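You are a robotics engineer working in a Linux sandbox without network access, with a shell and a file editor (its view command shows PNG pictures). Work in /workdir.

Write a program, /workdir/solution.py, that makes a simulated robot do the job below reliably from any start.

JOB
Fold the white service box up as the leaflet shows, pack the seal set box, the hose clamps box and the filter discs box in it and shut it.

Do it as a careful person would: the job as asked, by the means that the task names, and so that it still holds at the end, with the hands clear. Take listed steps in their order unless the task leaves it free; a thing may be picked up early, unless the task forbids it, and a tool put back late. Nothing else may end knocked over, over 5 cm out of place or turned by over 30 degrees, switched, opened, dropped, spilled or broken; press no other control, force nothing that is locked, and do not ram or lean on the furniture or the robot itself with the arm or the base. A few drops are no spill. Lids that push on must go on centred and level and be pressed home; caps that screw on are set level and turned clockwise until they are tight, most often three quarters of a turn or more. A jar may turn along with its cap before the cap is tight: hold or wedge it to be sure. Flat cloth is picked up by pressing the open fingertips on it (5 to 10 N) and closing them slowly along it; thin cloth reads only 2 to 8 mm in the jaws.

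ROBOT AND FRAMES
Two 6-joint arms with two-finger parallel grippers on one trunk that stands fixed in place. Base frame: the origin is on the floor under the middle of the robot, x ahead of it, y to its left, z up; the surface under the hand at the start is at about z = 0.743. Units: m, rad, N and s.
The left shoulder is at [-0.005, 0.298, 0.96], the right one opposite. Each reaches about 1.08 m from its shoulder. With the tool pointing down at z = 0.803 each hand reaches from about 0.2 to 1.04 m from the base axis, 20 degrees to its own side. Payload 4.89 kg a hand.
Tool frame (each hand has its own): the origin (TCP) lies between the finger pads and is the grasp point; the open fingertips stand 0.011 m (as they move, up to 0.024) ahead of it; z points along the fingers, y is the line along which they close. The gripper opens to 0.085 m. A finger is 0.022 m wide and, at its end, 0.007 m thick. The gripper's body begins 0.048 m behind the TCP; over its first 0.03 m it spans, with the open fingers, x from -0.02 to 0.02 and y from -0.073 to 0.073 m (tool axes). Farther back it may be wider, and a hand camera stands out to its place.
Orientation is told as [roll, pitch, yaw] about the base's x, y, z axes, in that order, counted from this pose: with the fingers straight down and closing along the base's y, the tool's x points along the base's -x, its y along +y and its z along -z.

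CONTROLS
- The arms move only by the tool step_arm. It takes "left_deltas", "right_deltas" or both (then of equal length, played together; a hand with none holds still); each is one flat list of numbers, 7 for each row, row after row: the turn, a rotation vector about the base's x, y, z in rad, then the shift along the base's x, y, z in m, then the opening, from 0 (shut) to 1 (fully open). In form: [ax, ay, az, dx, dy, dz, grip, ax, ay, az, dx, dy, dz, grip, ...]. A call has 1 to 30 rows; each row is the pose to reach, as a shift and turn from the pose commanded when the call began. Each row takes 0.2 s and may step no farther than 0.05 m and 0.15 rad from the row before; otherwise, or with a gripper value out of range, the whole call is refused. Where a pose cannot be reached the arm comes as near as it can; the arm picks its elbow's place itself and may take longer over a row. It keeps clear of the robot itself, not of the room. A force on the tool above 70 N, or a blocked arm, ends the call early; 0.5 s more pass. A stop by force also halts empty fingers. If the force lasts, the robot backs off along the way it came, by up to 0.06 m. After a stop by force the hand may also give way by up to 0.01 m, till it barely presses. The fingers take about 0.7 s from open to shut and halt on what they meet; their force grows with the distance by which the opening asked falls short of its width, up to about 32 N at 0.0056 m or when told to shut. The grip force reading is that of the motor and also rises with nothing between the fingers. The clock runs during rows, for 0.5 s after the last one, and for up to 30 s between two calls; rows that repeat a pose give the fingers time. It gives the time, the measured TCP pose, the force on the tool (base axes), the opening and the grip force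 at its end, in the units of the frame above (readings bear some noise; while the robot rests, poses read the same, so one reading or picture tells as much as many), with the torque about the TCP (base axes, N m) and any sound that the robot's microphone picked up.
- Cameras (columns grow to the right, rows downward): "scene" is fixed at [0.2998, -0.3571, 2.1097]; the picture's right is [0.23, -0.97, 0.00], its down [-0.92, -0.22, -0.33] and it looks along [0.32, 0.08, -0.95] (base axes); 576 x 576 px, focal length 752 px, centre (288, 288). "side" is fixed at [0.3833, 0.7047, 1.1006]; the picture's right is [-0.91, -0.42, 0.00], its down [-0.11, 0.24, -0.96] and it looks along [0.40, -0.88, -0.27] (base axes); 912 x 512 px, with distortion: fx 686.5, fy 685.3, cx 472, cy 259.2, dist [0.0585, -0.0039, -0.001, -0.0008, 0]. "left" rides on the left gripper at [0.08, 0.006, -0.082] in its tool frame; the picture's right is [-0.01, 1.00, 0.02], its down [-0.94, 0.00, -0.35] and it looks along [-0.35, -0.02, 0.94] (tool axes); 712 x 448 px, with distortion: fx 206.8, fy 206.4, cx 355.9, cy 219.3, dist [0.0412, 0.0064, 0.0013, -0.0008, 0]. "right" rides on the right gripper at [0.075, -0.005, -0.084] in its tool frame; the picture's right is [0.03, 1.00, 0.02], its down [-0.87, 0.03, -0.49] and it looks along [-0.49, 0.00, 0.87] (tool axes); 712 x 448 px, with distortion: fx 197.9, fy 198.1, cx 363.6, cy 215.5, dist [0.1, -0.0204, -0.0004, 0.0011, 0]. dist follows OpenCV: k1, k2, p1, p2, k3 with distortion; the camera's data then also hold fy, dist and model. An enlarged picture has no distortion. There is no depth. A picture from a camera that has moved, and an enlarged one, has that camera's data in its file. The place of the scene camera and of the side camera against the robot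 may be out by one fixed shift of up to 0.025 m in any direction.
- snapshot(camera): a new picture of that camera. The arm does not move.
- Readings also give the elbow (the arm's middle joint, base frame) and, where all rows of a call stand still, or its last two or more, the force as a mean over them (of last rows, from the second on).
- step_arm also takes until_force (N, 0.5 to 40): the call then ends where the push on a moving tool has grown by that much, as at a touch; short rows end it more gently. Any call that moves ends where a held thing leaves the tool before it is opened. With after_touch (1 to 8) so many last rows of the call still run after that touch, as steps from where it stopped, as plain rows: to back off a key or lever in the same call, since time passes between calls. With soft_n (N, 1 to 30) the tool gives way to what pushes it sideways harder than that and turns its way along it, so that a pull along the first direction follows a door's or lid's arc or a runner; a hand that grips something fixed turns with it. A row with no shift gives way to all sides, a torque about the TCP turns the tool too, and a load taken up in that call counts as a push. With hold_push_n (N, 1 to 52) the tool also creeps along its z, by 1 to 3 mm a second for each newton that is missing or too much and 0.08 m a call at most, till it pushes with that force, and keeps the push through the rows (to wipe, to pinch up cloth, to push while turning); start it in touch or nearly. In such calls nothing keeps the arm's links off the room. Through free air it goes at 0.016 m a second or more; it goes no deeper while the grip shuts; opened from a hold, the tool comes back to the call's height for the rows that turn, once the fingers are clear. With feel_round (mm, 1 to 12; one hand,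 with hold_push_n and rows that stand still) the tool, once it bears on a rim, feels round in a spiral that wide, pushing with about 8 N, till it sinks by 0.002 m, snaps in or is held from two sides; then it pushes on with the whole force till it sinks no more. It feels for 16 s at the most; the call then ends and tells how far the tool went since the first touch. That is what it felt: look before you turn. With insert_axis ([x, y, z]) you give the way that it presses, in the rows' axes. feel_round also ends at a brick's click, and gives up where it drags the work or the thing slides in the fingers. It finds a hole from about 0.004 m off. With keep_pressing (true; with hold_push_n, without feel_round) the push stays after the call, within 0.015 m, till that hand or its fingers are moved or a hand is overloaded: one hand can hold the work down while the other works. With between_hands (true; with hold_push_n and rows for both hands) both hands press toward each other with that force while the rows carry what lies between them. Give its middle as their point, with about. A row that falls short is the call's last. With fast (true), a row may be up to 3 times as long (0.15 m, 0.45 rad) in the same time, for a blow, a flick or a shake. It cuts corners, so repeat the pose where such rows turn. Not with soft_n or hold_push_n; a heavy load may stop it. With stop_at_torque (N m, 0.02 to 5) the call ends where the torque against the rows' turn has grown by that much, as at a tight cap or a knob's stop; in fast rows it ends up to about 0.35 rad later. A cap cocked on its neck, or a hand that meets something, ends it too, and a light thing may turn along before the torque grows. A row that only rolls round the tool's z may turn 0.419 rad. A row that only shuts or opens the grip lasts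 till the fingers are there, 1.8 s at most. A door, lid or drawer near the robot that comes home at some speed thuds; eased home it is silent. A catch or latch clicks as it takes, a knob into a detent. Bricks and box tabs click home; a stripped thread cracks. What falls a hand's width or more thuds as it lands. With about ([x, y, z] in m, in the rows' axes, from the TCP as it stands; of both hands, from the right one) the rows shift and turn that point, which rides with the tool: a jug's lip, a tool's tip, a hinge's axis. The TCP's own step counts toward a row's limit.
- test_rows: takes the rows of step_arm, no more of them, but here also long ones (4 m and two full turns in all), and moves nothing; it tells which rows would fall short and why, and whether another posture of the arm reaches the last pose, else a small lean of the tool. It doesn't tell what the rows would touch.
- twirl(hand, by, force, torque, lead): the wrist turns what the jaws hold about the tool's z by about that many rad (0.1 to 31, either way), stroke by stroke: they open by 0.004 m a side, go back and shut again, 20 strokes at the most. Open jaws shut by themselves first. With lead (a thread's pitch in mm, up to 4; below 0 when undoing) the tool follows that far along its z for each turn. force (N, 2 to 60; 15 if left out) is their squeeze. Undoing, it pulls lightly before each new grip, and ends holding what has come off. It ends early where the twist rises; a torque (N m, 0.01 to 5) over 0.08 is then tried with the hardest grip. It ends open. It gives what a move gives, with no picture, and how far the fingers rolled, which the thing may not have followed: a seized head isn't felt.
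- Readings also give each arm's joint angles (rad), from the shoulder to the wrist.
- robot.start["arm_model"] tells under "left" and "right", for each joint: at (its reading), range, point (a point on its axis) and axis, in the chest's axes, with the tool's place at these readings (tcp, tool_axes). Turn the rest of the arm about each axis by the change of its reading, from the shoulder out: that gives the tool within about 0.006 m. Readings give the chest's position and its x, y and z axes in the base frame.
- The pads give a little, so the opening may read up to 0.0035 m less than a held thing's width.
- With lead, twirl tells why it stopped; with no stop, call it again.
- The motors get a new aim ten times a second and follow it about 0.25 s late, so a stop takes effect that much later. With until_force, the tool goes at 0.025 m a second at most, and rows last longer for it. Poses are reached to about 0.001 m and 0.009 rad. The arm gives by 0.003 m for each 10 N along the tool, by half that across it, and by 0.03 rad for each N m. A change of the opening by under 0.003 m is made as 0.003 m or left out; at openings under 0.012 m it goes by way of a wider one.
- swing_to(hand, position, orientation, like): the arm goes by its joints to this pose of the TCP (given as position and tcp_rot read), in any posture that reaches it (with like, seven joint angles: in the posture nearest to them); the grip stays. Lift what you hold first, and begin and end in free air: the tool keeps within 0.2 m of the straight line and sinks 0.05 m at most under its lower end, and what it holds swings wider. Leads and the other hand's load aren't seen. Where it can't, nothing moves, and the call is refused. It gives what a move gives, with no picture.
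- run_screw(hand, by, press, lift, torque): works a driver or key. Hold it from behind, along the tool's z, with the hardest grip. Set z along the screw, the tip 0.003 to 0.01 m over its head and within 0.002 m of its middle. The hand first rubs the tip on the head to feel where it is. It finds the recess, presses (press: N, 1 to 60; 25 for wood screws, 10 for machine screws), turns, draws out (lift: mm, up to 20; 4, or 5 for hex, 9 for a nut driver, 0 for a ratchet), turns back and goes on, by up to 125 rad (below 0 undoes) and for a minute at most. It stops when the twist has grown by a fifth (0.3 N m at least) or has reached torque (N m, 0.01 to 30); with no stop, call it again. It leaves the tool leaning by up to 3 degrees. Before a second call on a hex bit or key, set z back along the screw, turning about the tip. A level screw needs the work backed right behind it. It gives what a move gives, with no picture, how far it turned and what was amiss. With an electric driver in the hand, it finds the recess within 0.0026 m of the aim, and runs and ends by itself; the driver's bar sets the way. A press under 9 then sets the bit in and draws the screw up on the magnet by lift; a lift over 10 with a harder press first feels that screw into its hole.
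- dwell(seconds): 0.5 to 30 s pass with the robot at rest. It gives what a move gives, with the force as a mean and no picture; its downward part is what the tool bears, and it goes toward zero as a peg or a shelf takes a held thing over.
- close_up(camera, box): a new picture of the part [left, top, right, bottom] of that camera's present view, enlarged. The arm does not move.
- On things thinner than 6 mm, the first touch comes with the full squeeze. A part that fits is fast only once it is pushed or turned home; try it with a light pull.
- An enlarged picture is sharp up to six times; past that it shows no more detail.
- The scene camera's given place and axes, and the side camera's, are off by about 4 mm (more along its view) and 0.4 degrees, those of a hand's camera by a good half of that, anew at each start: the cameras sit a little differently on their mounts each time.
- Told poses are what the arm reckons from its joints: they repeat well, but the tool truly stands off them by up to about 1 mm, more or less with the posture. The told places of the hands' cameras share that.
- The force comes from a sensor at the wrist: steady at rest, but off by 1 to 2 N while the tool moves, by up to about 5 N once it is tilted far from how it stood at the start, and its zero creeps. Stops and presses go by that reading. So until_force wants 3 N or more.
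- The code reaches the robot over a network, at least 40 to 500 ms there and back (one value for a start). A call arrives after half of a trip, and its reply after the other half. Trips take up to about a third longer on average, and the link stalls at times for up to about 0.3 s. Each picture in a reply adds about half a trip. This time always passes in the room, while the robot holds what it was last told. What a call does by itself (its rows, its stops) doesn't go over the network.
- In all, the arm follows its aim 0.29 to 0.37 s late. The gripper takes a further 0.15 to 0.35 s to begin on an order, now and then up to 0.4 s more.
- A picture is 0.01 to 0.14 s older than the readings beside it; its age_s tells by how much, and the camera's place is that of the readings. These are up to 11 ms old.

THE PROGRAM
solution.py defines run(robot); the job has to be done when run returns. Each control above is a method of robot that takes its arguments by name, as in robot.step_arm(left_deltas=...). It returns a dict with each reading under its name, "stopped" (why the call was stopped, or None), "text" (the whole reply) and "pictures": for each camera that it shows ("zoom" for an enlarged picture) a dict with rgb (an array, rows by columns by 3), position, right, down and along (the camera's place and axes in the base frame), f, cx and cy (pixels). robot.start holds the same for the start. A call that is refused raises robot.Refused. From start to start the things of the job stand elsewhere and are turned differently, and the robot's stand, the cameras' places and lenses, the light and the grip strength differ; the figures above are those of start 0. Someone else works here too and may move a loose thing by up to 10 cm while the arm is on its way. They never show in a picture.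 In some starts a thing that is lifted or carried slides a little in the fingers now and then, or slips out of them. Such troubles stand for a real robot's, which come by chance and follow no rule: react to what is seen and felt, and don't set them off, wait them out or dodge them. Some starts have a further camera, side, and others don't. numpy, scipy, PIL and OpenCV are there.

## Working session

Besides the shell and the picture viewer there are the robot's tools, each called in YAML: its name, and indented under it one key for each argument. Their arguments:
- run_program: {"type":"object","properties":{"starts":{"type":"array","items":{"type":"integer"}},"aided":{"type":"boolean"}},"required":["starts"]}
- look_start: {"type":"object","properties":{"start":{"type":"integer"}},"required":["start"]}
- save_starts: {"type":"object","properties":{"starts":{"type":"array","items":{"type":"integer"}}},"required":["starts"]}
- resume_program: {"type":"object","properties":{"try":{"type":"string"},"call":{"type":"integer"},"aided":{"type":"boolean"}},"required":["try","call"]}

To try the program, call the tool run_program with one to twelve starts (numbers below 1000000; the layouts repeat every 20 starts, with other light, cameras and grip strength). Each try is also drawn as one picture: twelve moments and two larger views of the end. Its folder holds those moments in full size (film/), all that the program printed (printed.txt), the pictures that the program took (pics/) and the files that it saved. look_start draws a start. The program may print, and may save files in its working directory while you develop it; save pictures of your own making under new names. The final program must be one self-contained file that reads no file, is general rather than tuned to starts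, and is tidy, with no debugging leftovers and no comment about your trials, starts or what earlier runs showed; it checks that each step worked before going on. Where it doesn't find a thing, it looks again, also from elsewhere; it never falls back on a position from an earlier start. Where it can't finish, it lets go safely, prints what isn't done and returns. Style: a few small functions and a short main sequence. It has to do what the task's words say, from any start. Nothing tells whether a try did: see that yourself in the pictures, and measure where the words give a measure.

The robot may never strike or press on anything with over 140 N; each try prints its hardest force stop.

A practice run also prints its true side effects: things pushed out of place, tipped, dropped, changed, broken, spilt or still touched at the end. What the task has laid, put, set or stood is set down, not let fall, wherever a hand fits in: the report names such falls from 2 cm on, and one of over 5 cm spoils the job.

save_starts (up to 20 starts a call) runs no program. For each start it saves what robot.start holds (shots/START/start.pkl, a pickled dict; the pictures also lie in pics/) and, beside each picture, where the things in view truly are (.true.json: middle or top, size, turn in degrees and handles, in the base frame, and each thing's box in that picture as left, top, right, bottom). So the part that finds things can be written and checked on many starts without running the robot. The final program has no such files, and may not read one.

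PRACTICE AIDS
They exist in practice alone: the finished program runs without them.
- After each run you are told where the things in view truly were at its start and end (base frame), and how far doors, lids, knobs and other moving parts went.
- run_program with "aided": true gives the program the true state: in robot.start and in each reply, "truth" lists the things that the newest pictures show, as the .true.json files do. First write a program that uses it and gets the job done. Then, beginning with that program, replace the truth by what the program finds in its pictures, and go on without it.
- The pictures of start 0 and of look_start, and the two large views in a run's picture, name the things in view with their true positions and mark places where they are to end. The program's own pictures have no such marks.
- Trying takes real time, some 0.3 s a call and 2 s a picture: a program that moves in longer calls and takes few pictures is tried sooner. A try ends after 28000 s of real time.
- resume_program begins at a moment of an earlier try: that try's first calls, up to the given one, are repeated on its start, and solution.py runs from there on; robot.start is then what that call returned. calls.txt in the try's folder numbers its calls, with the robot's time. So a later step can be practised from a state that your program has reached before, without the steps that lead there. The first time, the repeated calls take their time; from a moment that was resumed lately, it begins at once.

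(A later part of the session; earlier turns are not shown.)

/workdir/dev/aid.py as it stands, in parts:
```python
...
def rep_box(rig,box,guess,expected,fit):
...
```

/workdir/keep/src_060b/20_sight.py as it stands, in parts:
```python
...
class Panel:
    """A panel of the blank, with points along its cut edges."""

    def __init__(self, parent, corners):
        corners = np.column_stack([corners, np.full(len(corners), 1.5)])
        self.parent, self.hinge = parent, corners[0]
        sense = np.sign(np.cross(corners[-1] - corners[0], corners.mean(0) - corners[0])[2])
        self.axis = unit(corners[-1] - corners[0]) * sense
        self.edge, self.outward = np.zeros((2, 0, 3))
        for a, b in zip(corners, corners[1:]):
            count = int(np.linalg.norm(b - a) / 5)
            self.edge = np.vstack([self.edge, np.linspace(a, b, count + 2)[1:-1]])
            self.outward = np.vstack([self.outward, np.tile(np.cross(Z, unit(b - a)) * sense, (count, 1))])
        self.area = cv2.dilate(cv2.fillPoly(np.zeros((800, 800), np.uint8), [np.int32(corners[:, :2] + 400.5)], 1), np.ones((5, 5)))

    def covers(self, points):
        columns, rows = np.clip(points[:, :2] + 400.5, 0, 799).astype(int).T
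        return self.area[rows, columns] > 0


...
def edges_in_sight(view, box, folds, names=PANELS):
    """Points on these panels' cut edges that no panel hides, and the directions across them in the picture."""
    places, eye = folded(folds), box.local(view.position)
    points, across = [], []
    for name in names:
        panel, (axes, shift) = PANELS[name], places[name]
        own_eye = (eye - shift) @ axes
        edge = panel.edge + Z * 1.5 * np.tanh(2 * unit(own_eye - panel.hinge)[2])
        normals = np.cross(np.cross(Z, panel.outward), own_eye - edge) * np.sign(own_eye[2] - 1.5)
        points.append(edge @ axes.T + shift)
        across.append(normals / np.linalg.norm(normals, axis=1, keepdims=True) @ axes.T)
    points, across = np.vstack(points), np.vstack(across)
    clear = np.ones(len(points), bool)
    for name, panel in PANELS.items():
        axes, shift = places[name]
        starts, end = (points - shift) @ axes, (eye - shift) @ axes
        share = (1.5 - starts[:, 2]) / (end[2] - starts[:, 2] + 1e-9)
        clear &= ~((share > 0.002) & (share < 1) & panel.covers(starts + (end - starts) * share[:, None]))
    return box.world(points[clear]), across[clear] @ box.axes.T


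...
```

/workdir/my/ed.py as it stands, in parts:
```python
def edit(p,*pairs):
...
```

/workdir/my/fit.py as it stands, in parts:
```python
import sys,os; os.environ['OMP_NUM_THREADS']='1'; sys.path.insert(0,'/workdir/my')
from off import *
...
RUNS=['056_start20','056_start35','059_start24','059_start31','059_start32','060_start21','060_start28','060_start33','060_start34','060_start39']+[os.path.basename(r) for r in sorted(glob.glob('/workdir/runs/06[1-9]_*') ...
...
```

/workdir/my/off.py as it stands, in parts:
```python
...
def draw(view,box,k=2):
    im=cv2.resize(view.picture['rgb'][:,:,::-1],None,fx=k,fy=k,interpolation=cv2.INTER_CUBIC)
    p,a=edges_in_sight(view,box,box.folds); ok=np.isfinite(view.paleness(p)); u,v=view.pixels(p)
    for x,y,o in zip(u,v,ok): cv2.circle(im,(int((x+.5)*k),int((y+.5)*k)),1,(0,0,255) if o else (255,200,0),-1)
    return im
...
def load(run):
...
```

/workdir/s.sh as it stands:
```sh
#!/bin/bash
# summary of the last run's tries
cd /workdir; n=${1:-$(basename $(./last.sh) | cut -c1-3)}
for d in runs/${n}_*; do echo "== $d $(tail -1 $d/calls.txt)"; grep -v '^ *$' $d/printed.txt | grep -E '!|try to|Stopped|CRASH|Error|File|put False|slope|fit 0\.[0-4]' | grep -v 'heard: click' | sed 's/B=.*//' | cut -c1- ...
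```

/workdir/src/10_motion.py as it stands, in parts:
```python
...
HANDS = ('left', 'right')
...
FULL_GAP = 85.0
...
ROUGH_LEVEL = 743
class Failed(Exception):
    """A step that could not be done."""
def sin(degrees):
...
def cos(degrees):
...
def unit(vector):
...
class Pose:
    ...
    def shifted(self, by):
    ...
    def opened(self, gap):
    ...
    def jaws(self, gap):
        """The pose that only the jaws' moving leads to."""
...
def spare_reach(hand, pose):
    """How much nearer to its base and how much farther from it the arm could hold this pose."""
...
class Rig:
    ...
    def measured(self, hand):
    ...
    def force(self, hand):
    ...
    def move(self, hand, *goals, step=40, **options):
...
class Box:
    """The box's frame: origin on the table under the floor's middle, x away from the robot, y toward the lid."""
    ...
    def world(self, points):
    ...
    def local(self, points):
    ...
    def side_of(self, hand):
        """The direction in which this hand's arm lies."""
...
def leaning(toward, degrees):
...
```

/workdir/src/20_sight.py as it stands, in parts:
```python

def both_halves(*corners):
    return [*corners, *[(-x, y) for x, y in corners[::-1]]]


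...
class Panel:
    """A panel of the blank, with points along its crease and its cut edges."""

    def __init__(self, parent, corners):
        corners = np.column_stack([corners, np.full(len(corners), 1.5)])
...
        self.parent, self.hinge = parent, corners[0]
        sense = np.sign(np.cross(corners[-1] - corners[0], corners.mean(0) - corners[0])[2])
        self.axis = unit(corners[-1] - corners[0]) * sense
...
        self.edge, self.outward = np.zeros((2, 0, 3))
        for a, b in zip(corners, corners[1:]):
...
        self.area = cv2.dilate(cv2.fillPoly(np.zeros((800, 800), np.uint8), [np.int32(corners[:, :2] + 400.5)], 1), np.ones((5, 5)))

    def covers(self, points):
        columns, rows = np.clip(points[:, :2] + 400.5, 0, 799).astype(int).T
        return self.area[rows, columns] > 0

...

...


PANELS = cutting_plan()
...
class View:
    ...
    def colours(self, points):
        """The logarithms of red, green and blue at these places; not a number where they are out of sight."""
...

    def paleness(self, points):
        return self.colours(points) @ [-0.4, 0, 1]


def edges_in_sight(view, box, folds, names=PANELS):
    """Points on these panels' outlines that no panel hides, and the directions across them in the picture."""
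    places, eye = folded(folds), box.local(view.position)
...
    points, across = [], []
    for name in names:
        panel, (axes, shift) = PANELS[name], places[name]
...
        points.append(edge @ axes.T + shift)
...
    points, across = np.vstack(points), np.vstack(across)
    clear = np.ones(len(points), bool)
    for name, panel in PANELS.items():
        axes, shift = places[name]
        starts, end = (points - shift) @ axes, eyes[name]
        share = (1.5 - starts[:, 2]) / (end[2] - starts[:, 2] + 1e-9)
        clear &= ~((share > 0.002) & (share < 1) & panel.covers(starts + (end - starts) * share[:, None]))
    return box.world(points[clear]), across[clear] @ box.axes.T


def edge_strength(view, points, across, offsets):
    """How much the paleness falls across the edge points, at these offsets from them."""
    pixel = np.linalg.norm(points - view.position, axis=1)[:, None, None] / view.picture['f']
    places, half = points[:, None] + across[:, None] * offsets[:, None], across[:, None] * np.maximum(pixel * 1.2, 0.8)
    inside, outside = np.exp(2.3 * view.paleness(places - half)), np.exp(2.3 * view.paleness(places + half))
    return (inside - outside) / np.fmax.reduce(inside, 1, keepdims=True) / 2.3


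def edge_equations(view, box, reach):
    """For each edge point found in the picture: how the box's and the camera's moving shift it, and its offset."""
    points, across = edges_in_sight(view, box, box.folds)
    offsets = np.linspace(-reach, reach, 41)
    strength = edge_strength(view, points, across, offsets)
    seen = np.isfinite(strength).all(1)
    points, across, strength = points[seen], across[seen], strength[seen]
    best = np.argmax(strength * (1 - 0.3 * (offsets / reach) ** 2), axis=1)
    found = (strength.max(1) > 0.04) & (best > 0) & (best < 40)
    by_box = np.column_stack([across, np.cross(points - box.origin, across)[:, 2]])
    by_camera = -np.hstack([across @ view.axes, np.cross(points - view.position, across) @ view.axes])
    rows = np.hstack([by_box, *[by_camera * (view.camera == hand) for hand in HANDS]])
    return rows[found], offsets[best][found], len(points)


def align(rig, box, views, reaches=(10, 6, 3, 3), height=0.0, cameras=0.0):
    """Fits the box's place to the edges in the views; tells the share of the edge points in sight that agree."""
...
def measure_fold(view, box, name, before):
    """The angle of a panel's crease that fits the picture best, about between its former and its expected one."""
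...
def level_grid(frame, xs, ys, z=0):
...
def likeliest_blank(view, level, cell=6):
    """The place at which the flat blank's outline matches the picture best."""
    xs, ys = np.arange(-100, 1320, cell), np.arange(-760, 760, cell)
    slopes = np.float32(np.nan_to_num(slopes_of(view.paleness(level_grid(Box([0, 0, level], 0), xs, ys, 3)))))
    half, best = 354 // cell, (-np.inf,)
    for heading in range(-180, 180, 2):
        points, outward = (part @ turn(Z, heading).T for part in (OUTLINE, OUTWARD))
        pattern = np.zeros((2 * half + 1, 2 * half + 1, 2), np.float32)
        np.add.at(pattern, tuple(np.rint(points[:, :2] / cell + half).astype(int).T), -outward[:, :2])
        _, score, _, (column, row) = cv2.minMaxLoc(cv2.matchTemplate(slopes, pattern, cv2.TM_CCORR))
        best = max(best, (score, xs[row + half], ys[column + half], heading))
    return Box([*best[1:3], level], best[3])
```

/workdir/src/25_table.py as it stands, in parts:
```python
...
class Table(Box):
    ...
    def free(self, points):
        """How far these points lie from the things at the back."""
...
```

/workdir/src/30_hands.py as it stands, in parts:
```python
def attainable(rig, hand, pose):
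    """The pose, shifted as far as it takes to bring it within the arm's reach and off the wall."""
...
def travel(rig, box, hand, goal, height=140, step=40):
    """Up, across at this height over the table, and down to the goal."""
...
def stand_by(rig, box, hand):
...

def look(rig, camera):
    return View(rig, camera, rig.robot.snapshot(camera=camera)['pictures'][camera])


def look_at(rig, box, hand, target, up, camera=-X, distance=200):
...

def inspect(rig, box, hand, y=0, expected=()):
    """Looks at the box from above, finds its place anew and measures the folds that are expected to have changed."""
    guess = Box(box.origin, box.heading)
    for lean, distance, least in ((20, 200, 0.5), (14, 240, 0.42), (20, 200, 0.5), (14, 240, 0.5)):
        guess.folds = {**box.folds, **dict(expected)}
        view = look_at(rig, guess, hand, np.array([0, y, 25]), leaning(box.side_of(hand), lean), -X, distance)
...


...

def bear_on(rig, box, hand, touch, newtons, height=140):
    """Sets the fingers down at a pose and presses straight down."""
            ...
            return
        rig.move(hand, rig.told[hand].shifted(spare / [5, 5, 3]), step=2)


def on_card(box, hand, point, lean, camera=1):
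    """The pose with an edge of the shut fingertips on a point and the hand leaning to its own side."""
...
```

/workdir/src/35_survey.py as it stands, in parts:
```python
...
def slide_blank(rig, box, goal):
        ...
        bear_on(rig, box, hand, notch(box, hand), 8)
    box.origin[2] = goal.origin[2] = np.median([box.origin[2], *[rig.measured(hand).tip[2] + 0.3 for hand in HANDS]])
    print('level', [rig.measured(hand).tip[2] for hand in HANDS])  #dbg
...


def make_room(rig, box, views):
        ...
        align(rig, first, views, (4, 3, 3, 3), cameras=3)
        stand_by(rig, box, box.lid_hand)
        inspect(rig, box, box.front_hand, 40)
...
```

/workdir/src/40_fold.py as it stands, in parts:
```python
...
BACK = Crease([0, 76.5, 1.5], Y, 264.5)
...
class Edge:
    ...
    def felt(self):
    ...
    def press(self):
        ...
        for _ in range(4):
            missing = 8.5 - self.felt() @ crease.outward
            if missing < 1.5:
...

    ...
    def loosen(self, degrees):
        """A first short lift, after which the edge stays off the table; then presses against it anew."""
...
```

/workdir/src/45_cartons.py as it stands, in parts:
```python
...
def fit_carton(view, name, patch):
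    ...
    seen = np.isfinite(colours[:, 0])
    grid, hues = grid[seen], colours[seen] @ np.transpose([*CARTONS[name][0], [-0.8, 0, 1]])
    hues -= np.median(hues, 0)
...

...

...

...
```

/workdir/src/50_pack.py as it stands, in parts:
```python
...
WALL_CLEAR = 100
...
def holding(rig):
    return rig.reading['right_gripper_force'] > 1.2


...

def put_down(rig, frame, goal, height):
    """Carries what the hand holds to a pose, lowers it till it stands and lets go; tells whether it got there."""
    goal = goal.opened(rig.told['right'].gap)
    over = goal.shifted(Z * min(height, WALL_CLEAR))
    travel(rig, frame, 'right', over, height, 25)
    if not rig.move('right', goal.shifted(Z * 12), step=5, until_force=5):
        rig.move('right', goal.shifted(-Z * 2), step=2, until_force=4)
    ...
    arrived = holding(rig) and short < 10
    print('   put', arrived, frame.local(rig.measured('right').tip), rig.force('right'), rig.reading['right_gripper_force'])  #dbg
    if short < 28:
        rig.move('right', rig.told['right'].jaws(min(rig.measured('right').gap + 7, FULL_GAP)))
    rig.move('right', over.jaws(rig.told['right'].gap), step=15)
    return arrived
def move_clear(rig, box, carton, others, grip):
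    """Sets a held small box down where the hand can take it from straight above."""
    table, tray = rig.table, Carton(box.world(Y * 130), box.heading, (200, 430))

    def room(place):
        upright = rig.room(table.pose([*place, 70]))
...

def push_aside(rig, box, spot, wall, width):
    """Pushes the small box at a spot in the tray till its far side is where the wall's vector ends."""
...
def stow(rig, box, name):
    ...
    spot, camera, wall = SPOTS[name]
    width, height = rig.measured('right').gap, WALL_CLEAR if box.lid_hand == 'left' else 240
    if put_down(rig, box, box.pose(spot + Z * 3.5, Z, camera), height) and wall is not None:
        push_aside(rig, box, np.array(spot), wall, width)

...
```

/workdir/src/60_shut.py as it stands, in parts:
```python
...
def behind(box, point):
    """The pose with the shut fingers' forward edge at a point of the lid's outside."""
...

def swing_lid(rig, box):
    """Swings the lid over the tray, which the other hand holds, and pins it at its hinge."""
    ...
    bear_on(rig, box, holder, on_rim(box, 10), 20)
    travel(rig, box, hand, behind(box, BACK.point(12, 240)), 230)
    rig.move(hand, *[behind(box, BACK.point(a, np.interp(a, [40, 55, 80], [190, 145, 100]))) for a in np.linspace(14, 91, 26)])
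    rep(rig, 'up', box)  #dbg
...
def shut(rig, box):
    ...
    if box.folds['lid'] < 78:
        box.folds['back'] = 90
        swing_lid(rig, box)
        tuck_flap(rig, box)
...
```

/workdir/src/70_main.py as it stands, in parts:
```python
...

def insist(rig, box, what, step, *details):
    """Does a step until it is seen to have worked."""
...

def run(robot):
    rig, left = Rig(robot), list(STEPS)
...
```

```bash
cd /workdir && sed -i "s/,'051_start30'\]/]/" my/fit.py && cat > /tmp/e.py <<'EOF'
import sys; sys.path.insert(0,'/workdir/my'); from ed import edit
edit('20_sight.py',("        self.edge, self.outward = np.zeros((2, 0, 3))\n","        self.crease = along(corners[0], corners[-1])\n        self.edge, self.outward = np.zeros((2, 0, 3))\n"),
(("            count = int(np.linalg","        self.area ="),"""            self.edge = np.vstack([self.edge, along(a, b)])
            self.outward = np.vstack([self.outward, 0 * along(a, b) + np.cross(Z, unit(b - a)) * sense])
"""),
("        self.parent, self.hinge = parent, corners[0]\n","        along = lambda a, b: np.linspace(a, b, int(np.linalg.norm(b - a) / 5) + 2)[1:-1]\n        self.parent, self.hinge = parent, corners[0]\n"),
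("with points along its cut edges.","with points along its crease and its cut edges."),
("        return self.area[rows, columns] > 0\n",'''        return self.area[rows, columns] > 0

    def outline(self, eye, with_crease):
        """Points on the outline of the face that the eye sees, and the directions across it in the picture."""
        def across(points, outward):
            normals = np.cross(np.cross(Z, outward), eye - points) * np.sign(eye[2] - 1.5)
            return normals / np.linalg.norm(normals, axis=1, keepdims=True)

        edge = self.edge + Z * 1.5 * np.tanh(2 * unit(eye - self.hinge)[2])
        if not with_crease:
            return edge, across(edge, self.outward)
        bulge = across(self.crease, np.cross(self.axis, Z))
        return np.vstack([edge, self.crease + 1.3 * bulge]), np.vstack([across(edge, self.outward), bulge])
'''),
(("    points, across = [], []\n","    points, across = np.vstack(points)"),"""    eyes = {name: (eye - shift) @ axes for name, (axes, shift) in places.items()}
    points, across = [], []
    for name in names:
        panel, (axes, shift) = PANELS[name], places[name]
        bends_away = panel.parent and (eyes[name][2] > 1.5) != (eyes[panel.parent][2] > 1.5)
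        edge, normals = panel.outline(eyes[name], bends_away)
        points.append(edge @ axes.T + shift)
        across.append(normals @ axes.T)
"""),
("(points - shift) @ axes, (eye - shift) @ axes","(points - shift) @ axes, eyes[name]"),
("Points on these panels' cut edges that","Points on these panels' outlines that"))
EOF
python3 /tmp/e.py; python3 my/fit.py;  cat > /tmp/e.py <<'EOF'
import sys; sys.path.insert(0,'/workdir/my'); from ed import edit
edit('20_sight.py',(("    inside, outside = np.exp(2.3","\n\ndef edge_equations"),"""    inside, outside = view.colours(places - half), view.colours(places + half)
    pale, dull = np.exp(2.3 * inside @ PALENESS), np.exp(2.3 * outside @ PALENESS)
    return np.maximum((pale - dull) / np.fmax.reduce(pale, 1, keepdims=True) / 2.3, (inside - outside) @ GREYNESS * 0.7)
"""),("How much the paleness falls across the edge points,","How much darker or browner it gets across the edge points,"),
("\n    def paleness(self, points):\n        return self.colours(points) @ [-0.4, 0, 1]\n",""),
("view.paleness(level_grid(Box([0, 0, level], 0), xs, ys, 3))","view.colours(level_grid(Box([0, 0, level], 0), xs, ys, 3)) @ PALENESS"),
("\n\ndef both_halves","\n\n# Blends of log red, green and blue that tell card from wood; shadows hardly change the second.\nPALENESS, GREYNESS = [-0.4, 0, 1], [-0.8, 0, 1]\n\n\ndef both_halves"))
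edit('45_cartons.py',("[-0.8, 0, 1]])","GREYNESS])"))
edit('my/off.py',("view.paleness(p)","view.colours(p)[:,0]"))
EOF
python3 /tmp/e.py; python3 my/fit.py
```

```text
early 120 fit [0.78 0.8  0.9 ] wrong [0.39 0.47 0.56] margin 0.31 rms [0.55 0.71 0.09] max [1.16 1.71 0.23]
walls 41 fit [0.56 0.57 0.72] wrong [0.35 0.5  0.52] margin 0.16 rms [0.72 1.08 0.17] max [2.41 5.14 0.74]
tipped 41 fit [0.63 0.66 0.8 ] wrong [0.4  0.55 0.55] margin 0.13 rms [0.78 1.49 0.2 ] max [2.19 4.38 0.55]
tray 75 fit [0.3  0.52 0.64] wrong [0.37 0.49 0.51] margin 0.00 rms [1.32 1.35 0.34] max [5.27 5.57 1.28]
side 0.9+-0.7(3) | ear0 -1.4+-2.5(9) | ear -0.5+-0.8(2) | front 0.0+-0.9(2) | top 2.6+-4.5(9) | inner0 2.5+-0.2(3) | inner 0.1+-0.4(1) | back -7.7+-23.6(85) | back0 2.5+-1.0(5) | wing 0.3+-2.6(4) | flap 0.7+-0.7(2) | floor0 0.6+-0.5(2) | lid0 2.8+-4.6(15) | lid -67.3+-1.1(68) | wing0 -0.5+-0.0(1)
early 120 fit [0.78 0.82 0.9 ] wrong [0.4  0.5  0.56] margin 0.29 rms [0.58 0.79 0.09] max [1.27 1.77 0.23]
walls 41 fit [0.6  0.65 0.77] wrong [0.38 0.56 0.56] margin 0.14 rms [0.71 0.81 0.16] max [2.13 2.42 0.64]
tipped 41 fit [0.68 0.69 0.83] wrong [0.41 0.54 0.56] margin 0.18 rms [1.16 1.43 0.3 ] max [2.57 3.45 0.65]
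tray 75 fit [0.3  0.56 0.69] wrong [0.4  0.47 0.49] margin -0.01 rms [1.2  1.57 0.38] max [5.09 6.22 1.33]
side 0.7+-0.7(3) | ear0 -1.2+-2.1(7) | ear -0.5+-0.7(2) | front -0.0+-0.8(2) | top 2.7+-4.5(9) | inner0 2.6+-0.1(3) | inner 0.1+-0.5(1) | back -8.2+-24.3(86) | back0 2.6+-1.1(5) | wing 0.1+-2.4(4) | flap 0.7+-0.7(2) | floor0 0.7+-0.4(2) | lid0 3.2+-5.3(18) | lid -71.0+-2.5(73) | wing0 -0.4+-0.0(0)
```

```bash
cd /workdir && cat > my/worst.py <<'EOF'
import pickle,numpy as np
R=pickle.load(open('/tmp/fit.pkl','rb')); np.set_printoptions(precision=1,suppress=True)
for x in R:
    if x['fit']<.63 or np.abs(x['err'][:2]).max()>2.5 or x['fit']-x['wrong']<.17: print(x['r'],x['n'],x['stage'],'%.2f %.2f'%(x['fit'],x['wrong']),x['err'],{''.join(map(str,k)):(round(a),b) for k,(a,b) in x['folds'].items()})
EOF
python3 my/worst.py
```

```text
056_start20 220 tipped 0.83 0.54 [-0.2  3.4  0.1] {'flap': (62, 61.2)}
056_start35 164 walls 0.60 0.31 [-1.9 -0.7  0.6] {'back': (33, 30.2)}
056_start35 283 tray 0.70 0.45 [-0.2 -3.1  0.1] {}
056_start35 348 tray 0.77 0.35 [-0.3 -2.9  0.1] {}
056_start35 418 tray 0.79 0.46 [ 0.9 -2.7 -0.2] {}
056_start35 421 tray 0.58 0.44 [-0.  -1.3 -0.1] {'back': (4, 27.2), 'lid': (24, 5.3)}
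056_start35 445 tray 0.31 0.32 [ 3.2  6.2 -1.3] {'back': (3, 88.3), 'lid': (20, 93.8)}
056_start35 447 tray 0.30 0.26 [ 5.1  4.4 -1.3] {'back': (3, 88.3), 'lid': (25, 93.8)}
059_start24 200 tipped 0.76 0.52 [ 2.6 -0.4  0.7] {'wing-1': (91, 95.3)}
059_start31 213 tipped 0.84 0.56 [1.2 2.7 0.2] {'flap': (62, 61.7)}
059_start32 268 tray 0.54 0.38 [ 0.4  0.7 -0.2] {}
059_start32 308 tray 0.62 0.38 [ 0.  -1.3  0.1] {}
059_start32 311 tray 0.62 0.38 [ 0.2 -1.1  0.1] {}
059_start32 347 tray 0.60 0.41 [ 0.2 -1.5  0.1] {}
059_start32 381 tray 0.62 0.35 [ 0.4 -1.2  0.1] {}
059_start32 384 tray 0.53 0.41 [ 0.1  1.1 -0.1] {}
060_start21 179 tipped 0.88 0.41 [2.5 0.9 0.6] {'wing1': (98, 95.1)}
060_start21 211 tray 0.84 0.46 [-0.1  2.9  0. ] {'floor': (0, 0), 'back': (26, 25.1), 'lid': (5, 4.3)}
060_start28 219 tipped 0.71 0.53 [0.1 3.4 0.1] {'flap': (62, 60.6)}
060_start28 415 tray 0.62 0.46 [-1.6 -1.1 -0.4] {}
060_start33 235 tray 0.61 0.32 [ 0.1  0.7 -0.7] {}
060_start33 277 tray 0.62 0.33 [-0.1  0.6 -0.7] {}
060_start33 318 tray 0.60 0.34 [ 0.5  0.6 -0.6] {}
060_start33 322 tray 0.63 0.40 [ 0.9  1.5 -0.3] {}
060_start33 325 tray 0.57 0.33 [ 0.1  0.6 -0.7] {}
060_start39 150 walls 0.70 0.56 [2.1 0.8 0.3] {'front': (91, 89.6), 'top': (95, 89.6), 'inner': (91, 89.8)}
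060_start39 228 tray 0.58 0.37 [-0.   0.2  0. ] {}
060_start39 232 tray 0.61 0.41 [-0.4  0.2  0.1] {}
060_start39 273 tray 0.58 0.34 [-0.2  0.3 -0. ] {}
060_start39 325 tray 0.62 0.39 [1.4 0.2 0.3] {}
060_start39 329 tray 0.61 0.43 [-0.2  0.4 -0. ] {}
060_start39 333 tray 0.61 0.42 [1.5 0.6 0.3] {}
```

```bash
cd /workdir && cat > /tmp/e.py <<'EOF'
import sys; sys.path.insert(0,'/workdir/my'); from ed import edit
edit('30_hands.py',(("def inspect(","def bear_on("),'''def fit_shape(rig, box, place, view, expected):
    """The box as the picture shows it near this place, with the expected folds measured, and how well it fits."""
    guess = Box(place.origin, place.heading, {**box.folds, **expected})
    align(rig, guess, [view], (10, 6, 4))
    for name in expected:
        guess.folds[name] = measure_fold(view, guess, name, box.folds.get(name, 0))
    return guess, align(rig, guess, [view], (6, 3, 3))


def search_around(rig, box, view, expected):
    """The place, within a hand's width of its last one, at which the box's former or expected shape fits best."""
    shifts, shapes = np.arange(-96, 97, 24), [box.folds] + [{**box.folds, **expected}] * bool(expected)
    guesses = [Box(box.world([x, y, 0]), box.heading, folds) for x in shifts for y in shifts for folds in shapes]
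    return max(guesses, key=lambda guess: align(rig, guess, [view], (18, 14, 10, 6, 4)))


def inspect(rig, box, hand, y=0, expected=()):
    """Looks at the box from above, finds its place anew and measures the folds that are expected to have changed."""
    place, expected = box, dict(expected)
    for lean, distance, least in ((20, 200, 0.47), (14, 300, 1), (20, 200, 0.45), (14, 240, 0.42), (20, 200, 0.38)):
        view = look_at(rig, place, hand, np.array([0, y, 25]), leaning(box.side_of(hand), lean), -X, distance)
        guess, fit = fit_shape(rig, box, place, view, expected)
        rep_box(rig, box, guess, expected, fit)  #dbg
        if fit < 0.62:
            rival, rival_fit = fit_shape(rig, box, search_around(rig, box, view, expected), view, expected)
            if rival_fit > max(fit + 0.08, 0.45):
                place = rival
                print('   rival %.2f' % rival_fit, box.local(rival.origin))  #dbg
                continue
        if fit > least:
            box.place(guess.origin, guess.heading)
            box.folds = guess.folds
            return view
    raise Failed('the box was lost from sight')


'''))
EOF
python3 /tmp/e.py; cat > my/t7.py <<'EOF'
from fit import *
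def two(r):
    rng=np.random.default_rng(1); out=[]
    V=[v for v in load(r) if 'true' in v.e and 'prior' in v.e and not v.e['prior'][3]]
    for v in [V[1],V[len(V)//2],V[-3],V[-1]]:
        o,h,f,_=v.e['prior']; t=Box(*v.e['true']); a=rng.uniform(0,360); d=rng.uniform(20,100)
        b=Box(np.r_[t.origin[:2],o[2]]+[d*cos(a),d*sin(a),0],t.heading+rng.uniform(-3,3),f); t0=time.time()
        g,fit=fit_shape(v.rig,b,b,v,{}); rv,rf=fit_shape(v.rig,b,search_around(v.rig,b,v,{}),v,{})
        out.append('%.2f>%.2f(%.0f)'%(fit,rf,np.linalg.norm((rv.origin-t.origin)[:2])))
    return r+' '+' '.join(out)+' %.1fs'%(time.time()-t0)
print(*Pool(2).map(two,RUNS,1),sep='\n')
EOF
cd my; python3 t7.py; cd ..; grep -v '^ *$' runs/060_start33/printed.txt | grep -A8 -B6 '! 358' | cut -c1-250; sed -n '352,366p' runs/060_start33/calls.txt | tr '\n' ';'
```

```text
056_start20 0.07>0.93(0) 0.23>0.91(1) 0.18>0.71(1) 0.19>0.74(1) 4.7s
056_start35 0.20>0.94(0) 0.20>0.83(0) 0.21>0.71(3) 0.26>0.79(3) 4.5s
059_start24 0.07>0.98(1) 0.13>0.70(2) 0.16>0.73(2) 0.18>0.80(1) 4.7s
059_start31 0.18>0.91(1) 0.15>0.78(3) 0.19>0.80(2) 0.25>0.82(1) 4.3s
059_start32 0.04>0.83(1) 0.16>0.60(1) 0.15>0.62(1) 0.14>0.84(0) 4.9s
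060_start21 0.09>0.96(1) 0.19>0.69(2) 0.13>0.73(2) 0.10>0.87(1) 4.7s
060_start28 0.16>0.94(1) 0.21>0.97(0) 0.21>0.67(2) 0.26>0.61(2) 5.1s
060_start33 0.11>0.93(1) 0.10>0.64(2) 0.17>0.58(0) 0.18>0.84(1) 5.1s
060_start34 0.14>0.80(1) 0.24>0.69(1) 0.17>0.65(1) 0.14>0.84(1) 4.8s
060_start39 0.09>0.79(1) 0.28>0.67(0) 0.17>0.70(1) 0.20>0.69(0) 5.1s
[318] look fit 0.50 moved [-0.7 -0. ] err [1.6 1.9] -0.3 ('seal', [-49.0, 4.0, 13.0], -90)
[322] look fit 0.58 moved [-1.4 -0.1] err [0.9 1.8] -0.2 ('seal', [-49.0, 4.0, 13.0], -90)
[325] look fit 0.49 moved [0.4 0.2] err [1.4 2.1] -0.4 ('seal', [-49.0, 4.0, 13.0], -90)
[329] look fit 0.61 moved [-0.1  0. ] err [0.8 1.8] -0.2 ('seal', [-49.0, 4.0, 13.0], -90)
[333] hose c [-0.8  0.3 -0.6  1.1  1.3] [ 0.4  0.3 -0.2  0.4  0.9] lean 35 skew 0 cost 27 27
44.2:1.3 44.1:0.5 44.0:0.6 43.6:2.3 43.5:2.9    grip 44.9 43.5 0.0443 2.9
   ! 358 right hand out of reach, approached as far as the arm can: row 4 (row 4: joint 3 at its end (1 is at the shoulder); short by 0.006 m and 0.0 rad)
The try to pack the hose clamps box broke off: a pose is out of reach.
   ! 360 heard: thud
[361] look fit 0.49 moved [0.6 0.1] err [1.5 2. ] -0.4 ('seal', [-49.0, 4.0, 13.0], -90)
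[365] look fit 0.60 moved [ 0.1 -0. ] err [0.9 1.8] -0.2 ('seal', [-49.0, 4.0, 13.0], -90)
[369] hose c [-0.1  0.  -1.1  1.3 -0.4] [-0.5  0.1 -0.3 -0.3  0.6] lean 0 skew 0 cost 0 0
43.9:1.6 43.8:1.3 43.7:3.0    grip 44.6 43.7 0.0443 3.0
   put True [27.5  3.7  5.6] [1.4 0.1 2.7] 3.1
[400] look fit 0.49 moved [0.4 0.2] err [1.4 2. ] -0.4 ('seal', [-49.0, 4.0, 13.0], -90) ('hose', [30.0, 39.0, 12.0], 0)
352 941.0 s step_arm;353 943.1 s step_arm;354 944.9 s step_arm;355 946.8 s step_arm;356 948.2 s step_arm;357 951.7 s step_arm;358 953.3 s step_arm;359 955.1 s step_arm;360 960.2 s step_arm;361 960.4 s snapshot;362 962.8 s step_arm;363 963.0 s snapshot;364 969.0 s step_arm;365 969.3 s snapshot;366 972.5 s step_arm;
```

```bash
cd /workdir && cat > /tmp/e.py <<'EOF'
import sys; sys.path.insert(0,'/workdir/my'); from ed import edit
edit('50_pack.py',(("    def room(place):","def push_aside"),'''    pose = lambda place, lean: table.pose([*place, table.local(grip.pose.tip)[2]], leaning(Y, lean), -Y)

    def room(place):
        point = table.world([*place, 0])
        rooms = [rig.room(table.pose([*place, 70])), table.free(point[None])[0] - 70, place[0] - 70, tray.distance(point) - 70,
                 *[min(spare_reach('right', pose(place, lean))) - 10 for lean in (0, grip.lean)],
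                 *[thing.distance(point) - 55 for thing in others]]
        return min(*rooms, 30) - np.linalg.norm(point - carton.foot) / 20

    put_down(rig, table, pose(max(product(range(80, 340, 20), range(-880, -600, 20)), key=room), grip.lean), 28)


'''),("(200, 430))\n\n    pose","(200, 430))\n    pose"),
("    return rig.reading['right_gripper_force'] > 1.2\n","    return rig.reading['right_gripper_force'] > 0.9 and rig.measured('right').gap > 30\n"))
edit('70_main.py',(("def insist(","def run("),'''def unload(rig):
    """Sets down what the right hand still holds."""
    if holding(rig):
        pose = rig.told['right']
        rig.move('right', attainable(rig, 'right', pose.shifted(-Z * rig.table.local(pose.tip)[2])), step=5, until_force=4)
        loosen(rig, 'right')


def insist(rig, box, what, step, *details):
    """Does a step until it is seen to have worked."""
    for _ in range(4):
        try:
            if step(rig, box, *details):
                return
            print(f'The try to {what} did not work.')
        except Failed as trouble:
            print(f'The try to {what} broke off: {trouble}.')
            unload(rig)
    raise Failed(f'could not {what}')


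def let_go(rig):
    """Lifts both hands clear."""
    for hand in HANDS:
        loosen(rig, hand)
        pose = rig.told[hand]
        travel(rig, Box([0, 0, ROUGH_LEVEL], 0), hand, pose.shifted(Z * max(0, ROUGH_LEVEL + 230 - pose.tip[2])))


'''))
edit('30_hands.py',("def look(rig, camera):",'''def loosen(rig, hand):
    rig.move(hand, rig.told[hand].jaws(min(rig.measured(hand).gap + 7, FULL_GAP)))


def look(rig, camera):'''))
edit('50_pack.py',("        rig.move('right', rig.told['right'].jaws(min(rig.measured('right').gap + 7, FULL_GAP)))\n","        loosen(rig, 'right')\n"))
EOF
python3 /tmp/e.py; for d in runs/056_start{20,35} runs/059_start{24,31,32} runs/060_*; do grep -v '^ *$' $d/printed.txt | grep -B9 'did not work' | grep -v click | grep -E 'push|first|look|did not' | sed 's/B=.*//' | cut -c1-150 | sed "s/^/${d: -2} /"; done
```

```text
35 [418] look fit 0.76 moved [0.7 0.1] err [ 0.6 -2.8] -0.2 ('seal', [-48.0, 2.0, 12.0], -91) ('hose', [28.0, 32.0, 12.0], -360) ('filt', [26.0, -27.0, 1
35 [421] look fit 0.68 moved [-0.6  1.7] err [ 0.1 -1.1] -0.0 back 25/27 lid 5/5 ('seal', [-48.0, 2.0, 12.0], -91) ('hose', [28.0, 32.0, 12.0], -360) ('f
35 The try to shut the lid did not work.
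33 [167] look fit 0.82 moved [ 0.4 -0.8] err [ 0.3 -1.2] 0.0 back 31/32
33 [177] look fit 0.86 moved [-0.9  2.2] err [-0.5  0.4] 0.1 back 1/-0
33    push -0.5 1.5 [ 7.5 -1.6  3.4]
33 [181] first t=533 FL [ 0.  -0.6  2.7] FR [-1.7 -2.8 30.8] ebR=92 bw=28 flap=1 
33    push -0.5 1.5 [ 7.3 -1.   3.4]
33 [188] look fit 0.83 moved [0.4 0.4] err [-0.3  0.8] 0.1 wing1 5/5
33 The try to fold a wing in did not work.
34 [150] look fit 0.66 moved [0.3 2.1] err [0.4 0.5] -0.0 front 90/90 top 97/89 inner 90/90
34 [158] look fit 0.96 moved [-0.8 -1.2] err [ 0.1 -1.1] 0.1
34    push -2.0 1.5 [-0.8  8.1  3.9]
34 [163] first t=476 FL [-0.  -0.9  0. ] FR [-0.6  0.9 30.5] 
34    push -2.0 1.5 [-1.4  7.5  3.7]
34 [170] look fit 0.93 moved [ 0.4 -0.1] err [ 0.4 -0.7] -0.1 back 1/0
34 The try to raise the back wall did not work.
```

```bash
cd /workdir && cat > my/push.py <<'EOF'
import re,sys,glob
for d in sorted(sum([glob.glob('/workdir/runs/'+a+'*') for a in sys.argv[1:]],[])):
    out=[]; pend=None
    for l in open(d+'/printed.txt'):
        m=re.match(r'\s+push (\S+) (\S+) \[(.*)\]',l)
        if m: f=list(map(float,m[3].split())); pend='%s/%.1f/%.1f'%(m[2],max(map(abs,f[:2])),f[2])
        elif ' first ' in l: out.append(pend+':'+','.join(x for x in re.findall(r'(?:sL|sR|fw|bw|wL|wR|flap)=\d+',l) if 4<int(x.split('=')[1])<35))
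    print(d[-7:],*out)
EOF
python3 my/push.py 056 059 060
```

```text
start20 4.2/8.8/1.9:sR=20 3.1/8.4/1.4:sL=21 1.5/7.8/4.4: 3.8/8.7/2.3:bw=12,flap=6 2.6/7.5/3.3:bw=26,wR=21 3.1/10.9/1.7:wL=21 2.9/7.3/1.4:flap=22
start24 3.3/9.0/3.1:sR=21 1.5/8.3/4.4:sL=20 2.6/8.7/4.7: 1.5/9.4/5.3:fw=18 2.7/9.6/4.6:bw=11,flap=6 2.9/7.1/4.8:bw=26,wR=20 1.5/9.1/3.5:wL=21 2.6/7.7/5.0:flap=22
start31 3.2/8.5/3.7:sR=20 4.2/7.9/0.7:sL=21 2.6/8.3/4.9: 2.8/7.2/3.7:bw=13,flap=5 1.5/7.4/1.4:bw=26,wR=22 1.5/7.5/1.6:wL=21 2.4/8.8/4.9:flap=22
start35 2.2/8.9/1.2: 3.1/8.8/4.6:sR=20 1.5/7.8/4.7: 3.0/7.5/4.7:bw=11,flap=5 2.7/8.0/3.1:bw=26,wL=22 1.5/9.8/6.9:wR=19 3.1/8.9/5.4:flap=21
start24 3.2/10.9/3.9:sR=21 1.5/7.3/4.8:sL=20 2.5/9.0/4.4: 1.5/7.9/3.5:bw=12,flap=6 3.1/8.6/4.4:bw=27,wR=21 1.5/8.1/4.4:wL=21 2.3/7.7/4.6:flap=22
start31 2.0/7.5/2.4: 3.9/7.2/2.7:sL=20 2.5/7.1/4.1: 2.4/8.5/4.4:bw=13,flap=5 3.0/9.4/2.6:bw=26,wR=21 1.5/7.3/1.2:wL=22 3.7/8.9/3.5:flap=22
start32 3.1/7.5/2.5:sR=20 4.8/8.6/1.6:sL=20 2.3/7.3/3.0:fw=18 2.3/8.5/3.0:bw=12,flap=6 2.4/8.9/2.8:bw=24,wR=21 1.5/7.6/0.3:wL=21 2.8/7.7/3.7:flap=22
start33
start21 4.1/8.2/1.9: 2.3/7.9/8.0: 1.5/9.9/2.2: 2.3/7.5/2.0:bw=12,flap=5 1.5/8.4/2.0:bw=26,wR=22 1.5/7.0/3.6:wL=20 2.8/8.7/2.6:flap=22
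start27
start28 2.2/9.6/3.0:sR=22 3.0/7.8/5.8:sL=19 1.5/7.1/4.8:fw=18 2.9/7.4/1.6:bw=12,flap=6 1.5/7.2/1.3:bw=26,wR=21 2.6/8.6/4.2:wL=21 4.1/9.2/3.1:flap=22
start33 3.0/10.2/2.1:sR=21 3.4/10.1/1.6:sL=21 2.8/7.5/3.5: 2.2/8.9/2.8: 1.5/7.5/3.4:bw=28 2.8/9.7/1.2:wR=27 2.6/7.9/0.3:wL=21 3.2/9.4/3.1:flap=22
start34 3.0/7.6/0.9:sR=22 3.0/7.3/-0.1:sL=22 2.8/9.9/7.1: 1.5/8.1/3.9: 3.0/8.6/2.2:bw=15,flap=18 1.5/7.2/1.9:bw=27,wR=22,flap=12 2.0/8.3/1.4:wL=22 1.5/7.8/1.8:flap=32
start39 3.5/7.7/2.1: 2.9/9.0/2.1:sL=21 2.6/9.4/5.3: 2.8/10.1/3.2:bw=11,flap=6 1.5/7.5/3.4:bw=26,wR=21 2.1/7.1/0.5:wL=21 2.8/7.2/3.0:flap=22
```

```bash
cd /workdir && cat > my/jumps.py <<'EOF'
import pickle,glob,sys,numpy as np,os
for d in sorted(sum([glob.glob('/workdir/runs/'+a+'*') for a in sys.argv[1:]],[])):
    if not os.path.exists(d+'/log.pkl'): continue
    L=pickle.load(open(d+'/log.pkl','rb')); last={}; out=[]
    for e in L:
        for k in ('B','seal set box','hose clamps box','filter discs box'):
            if k in e['fresh']:
                c=np.array(e['truth'][k]['centre'])*1000
                if k in last and np.linalg.norm((c-last[k][1])[:2])>15 and not (k!='B' and np.linalg.norm((c-1000*np.array(e['truth']['B']['centre']))[:2])<80): out.append('%s@%d-%d:%.0f'%(k[:4],last[k][0],e['n'],np.linalg.norm((c-last[k][1])[:2])))
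                last[k]=e['n'],c
    print(d[-11:],*out)
EOF
python3 my/jumps.py 05 06
```

```text
050_start26
051_start30 B@18-32:201 hose@247-259:162 filt@282-295:203
051_start31 B@18-27:104 seal@233-246:113 filt@314-327:38
052_start31
053_start31
054_start30
055_start30
056_start20 B@18-31:227 seal@232-264:242 hose@305-333:103 filt@374-404:145
056_start24 B@18-29:54 seal@237-266:79 hose@308-338:169 B@340-373:38
056_start31 B@18-29:105 seal@261-294:115 filt@375-404:40
056_start35 B@18-27:133 seal@220-249:104 hose@288-314:221 filt@353-387:190
057_start31
058_start31
059_start24 B@18-29:54 seal@227-258:81 hose@306-338:168 filt@386-420:170
059_start31 B@18-28:104 seal@227-259:113 filt@349-382:39
059_start32 B@18-31:230 seal@233-268:146 hose@315-347:161 filt@388-419:172
059_start33
060_start21 hose@261-292:66 filt@337-371:207
060_start27 B@18-29:54 filt@18-29:29
060_start28 B@18-29:30 seal@233-273:222 seal@277-322:99
060_start33 B@18-29:90 seal@243-277:118 hose@333-361:173 filt@411-439:103
060_start34 B@18-31:82 seal@243-281:257
060_start39 B@18-28:58 seal@236-273:72 hose@383-418:173
```

```bash
cd /workdir && cat > /tmp/e.py <<'EOF'
import sys; sys.path.insert(0,'/workdir/my'); from ed import edit
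edit('30_hands.py',("def bear_on(",'''def still_there(rig, box):
    """Whether the hands' cameras, from where they are, show the box at its last place."""
    guess = Box(box.origin, box.heading, box.folds)
    fit = align(rig, guess, [look(rig, hand) for hand in HANDS])
    print('   still %.2f' % fit, box.local(guess.origin))  #dbg
    return fit > 0.3 and np.linalg.norm(guess.origin - box.origin) < 8


def bear_on('''),
("""            return
        rig.move(hand, rig.told[hand].shifted(spare / [5, 5, 3]), step=2)
""","""            break
        rig.move(hand, rig.told[hand].shifted(spare / [5, 5, 3]), step=2)
    if abs(rig.measured(hand).tip[2] - touch.tip[2]) > 3: print('   bear', rig.measured(hand).tip[2] - touch.tip[2])  #dbg
"""))
edit('35_survey.py',("""    box.origin[2] = goal.origin[2] = np.median""","""    if not still_there(rig, box):
        return
    box.origin[2] = goal.origin[2] = np.median"""),("stand_by(rig, box, box.lid_hand)","stand_by(rig, goal, box.lid_hand)"))
edit('40_fold.py',("missing = 8.5 - self.felt() @ crease.outward","missing = 8.5 - self.felt() @ (crease.outward - 0.3 * Z)"))
edit('50_pack.py',("""def put_down(rig, frame, goal, height):
    \"\"\"Carries what the hand holds to a pose, lowers it till it stands and lets go; tells whether it got there.\"\"\"
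    goal = goal.opened(rig.told['right'].gap)
    over = goal.shifted(Z * min(height, WALL_CLEAR))
    travel(rig, frame, 'right', over, height, 25)
""","""def carry(rig, frame, goal, height):
    \"\"\"Brings what the hand holds over a pose.\"\"\"
    travel(rig, frame, 'right', goal.opened(rig.told['right'].gap).shifted(Z * min(height, WALL_CLEAR)), height, 25)


def put_down(rig, goal):
    \"\"\"Lowers what the hand holds till it stands, and lets go; tells whether it got down to the goal.\"\"\"
    over = rig.told['right']
    goal = goal.opened(over.gap)
"""),("frame.local(rig.measured('right').tip), rig.force('right')","round(short, 1), rig.force('right')"),
("""    put_down(rig, table, pose(max(product(range(80, 340, 20), range(-880, -600, 20)), key=room), grip.lean), 28)
""","""    goal = pose(max(product(range(80, 340, 20), range(-880, -600, 20)), key=room), grip.lean)
    carry(rig, table, goal, 28)
    put_down(rig, goal)
"""),
(("    width, height = rig.measured","        push_aside(rig, box, np"),"""    goal, width = box.pose(spot + Z * 3.5, Z, camera), rig.measured('right').gap
    carry(rig, box, goal, WALL_CLEAR if box.lid_hand == 'left' else 240)
    if still_there(rig, box) and holding(rig) and put_down(rig, goal) and wall is not None:
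"""))
edit('60_shut.py',("""    travel(rig, box, hand, behind(box, BACK.point(12, 240)), 230)
""","""    if not still_there(rig, box):
        raise Failed('the box has moved')
    box.folds['back'] = 90
    travel(rig, box, hand, behind(box, BACK.point(12, 240)), 230)
"""),("        box.folds['back'] = 90\n        swing_lid","        swing_lid"))
EOF
python3 /tmp/e.py; sed -i "s/put False|slope|/put False|slope|rival|bear|still 0\\\\.[0-4]|/" s.sh; ./d.sh; python3 -c "import solution"; cat s.sh | tail -1
```

```text
for d in runs/${n}_*; do echo "== $d $(tail -1 $d/calls.txt)"; grep -v '^ *$' $d/printed.txt | grep -E '!|try to|Stopped|CRASH|Error|File|put False|slope|rival|bear|still 0\.[0-4]|fit 0\.[0-4]' | grep -v 'heard: click' | sed 's/B=.*//' | cut -c1-170; done
```

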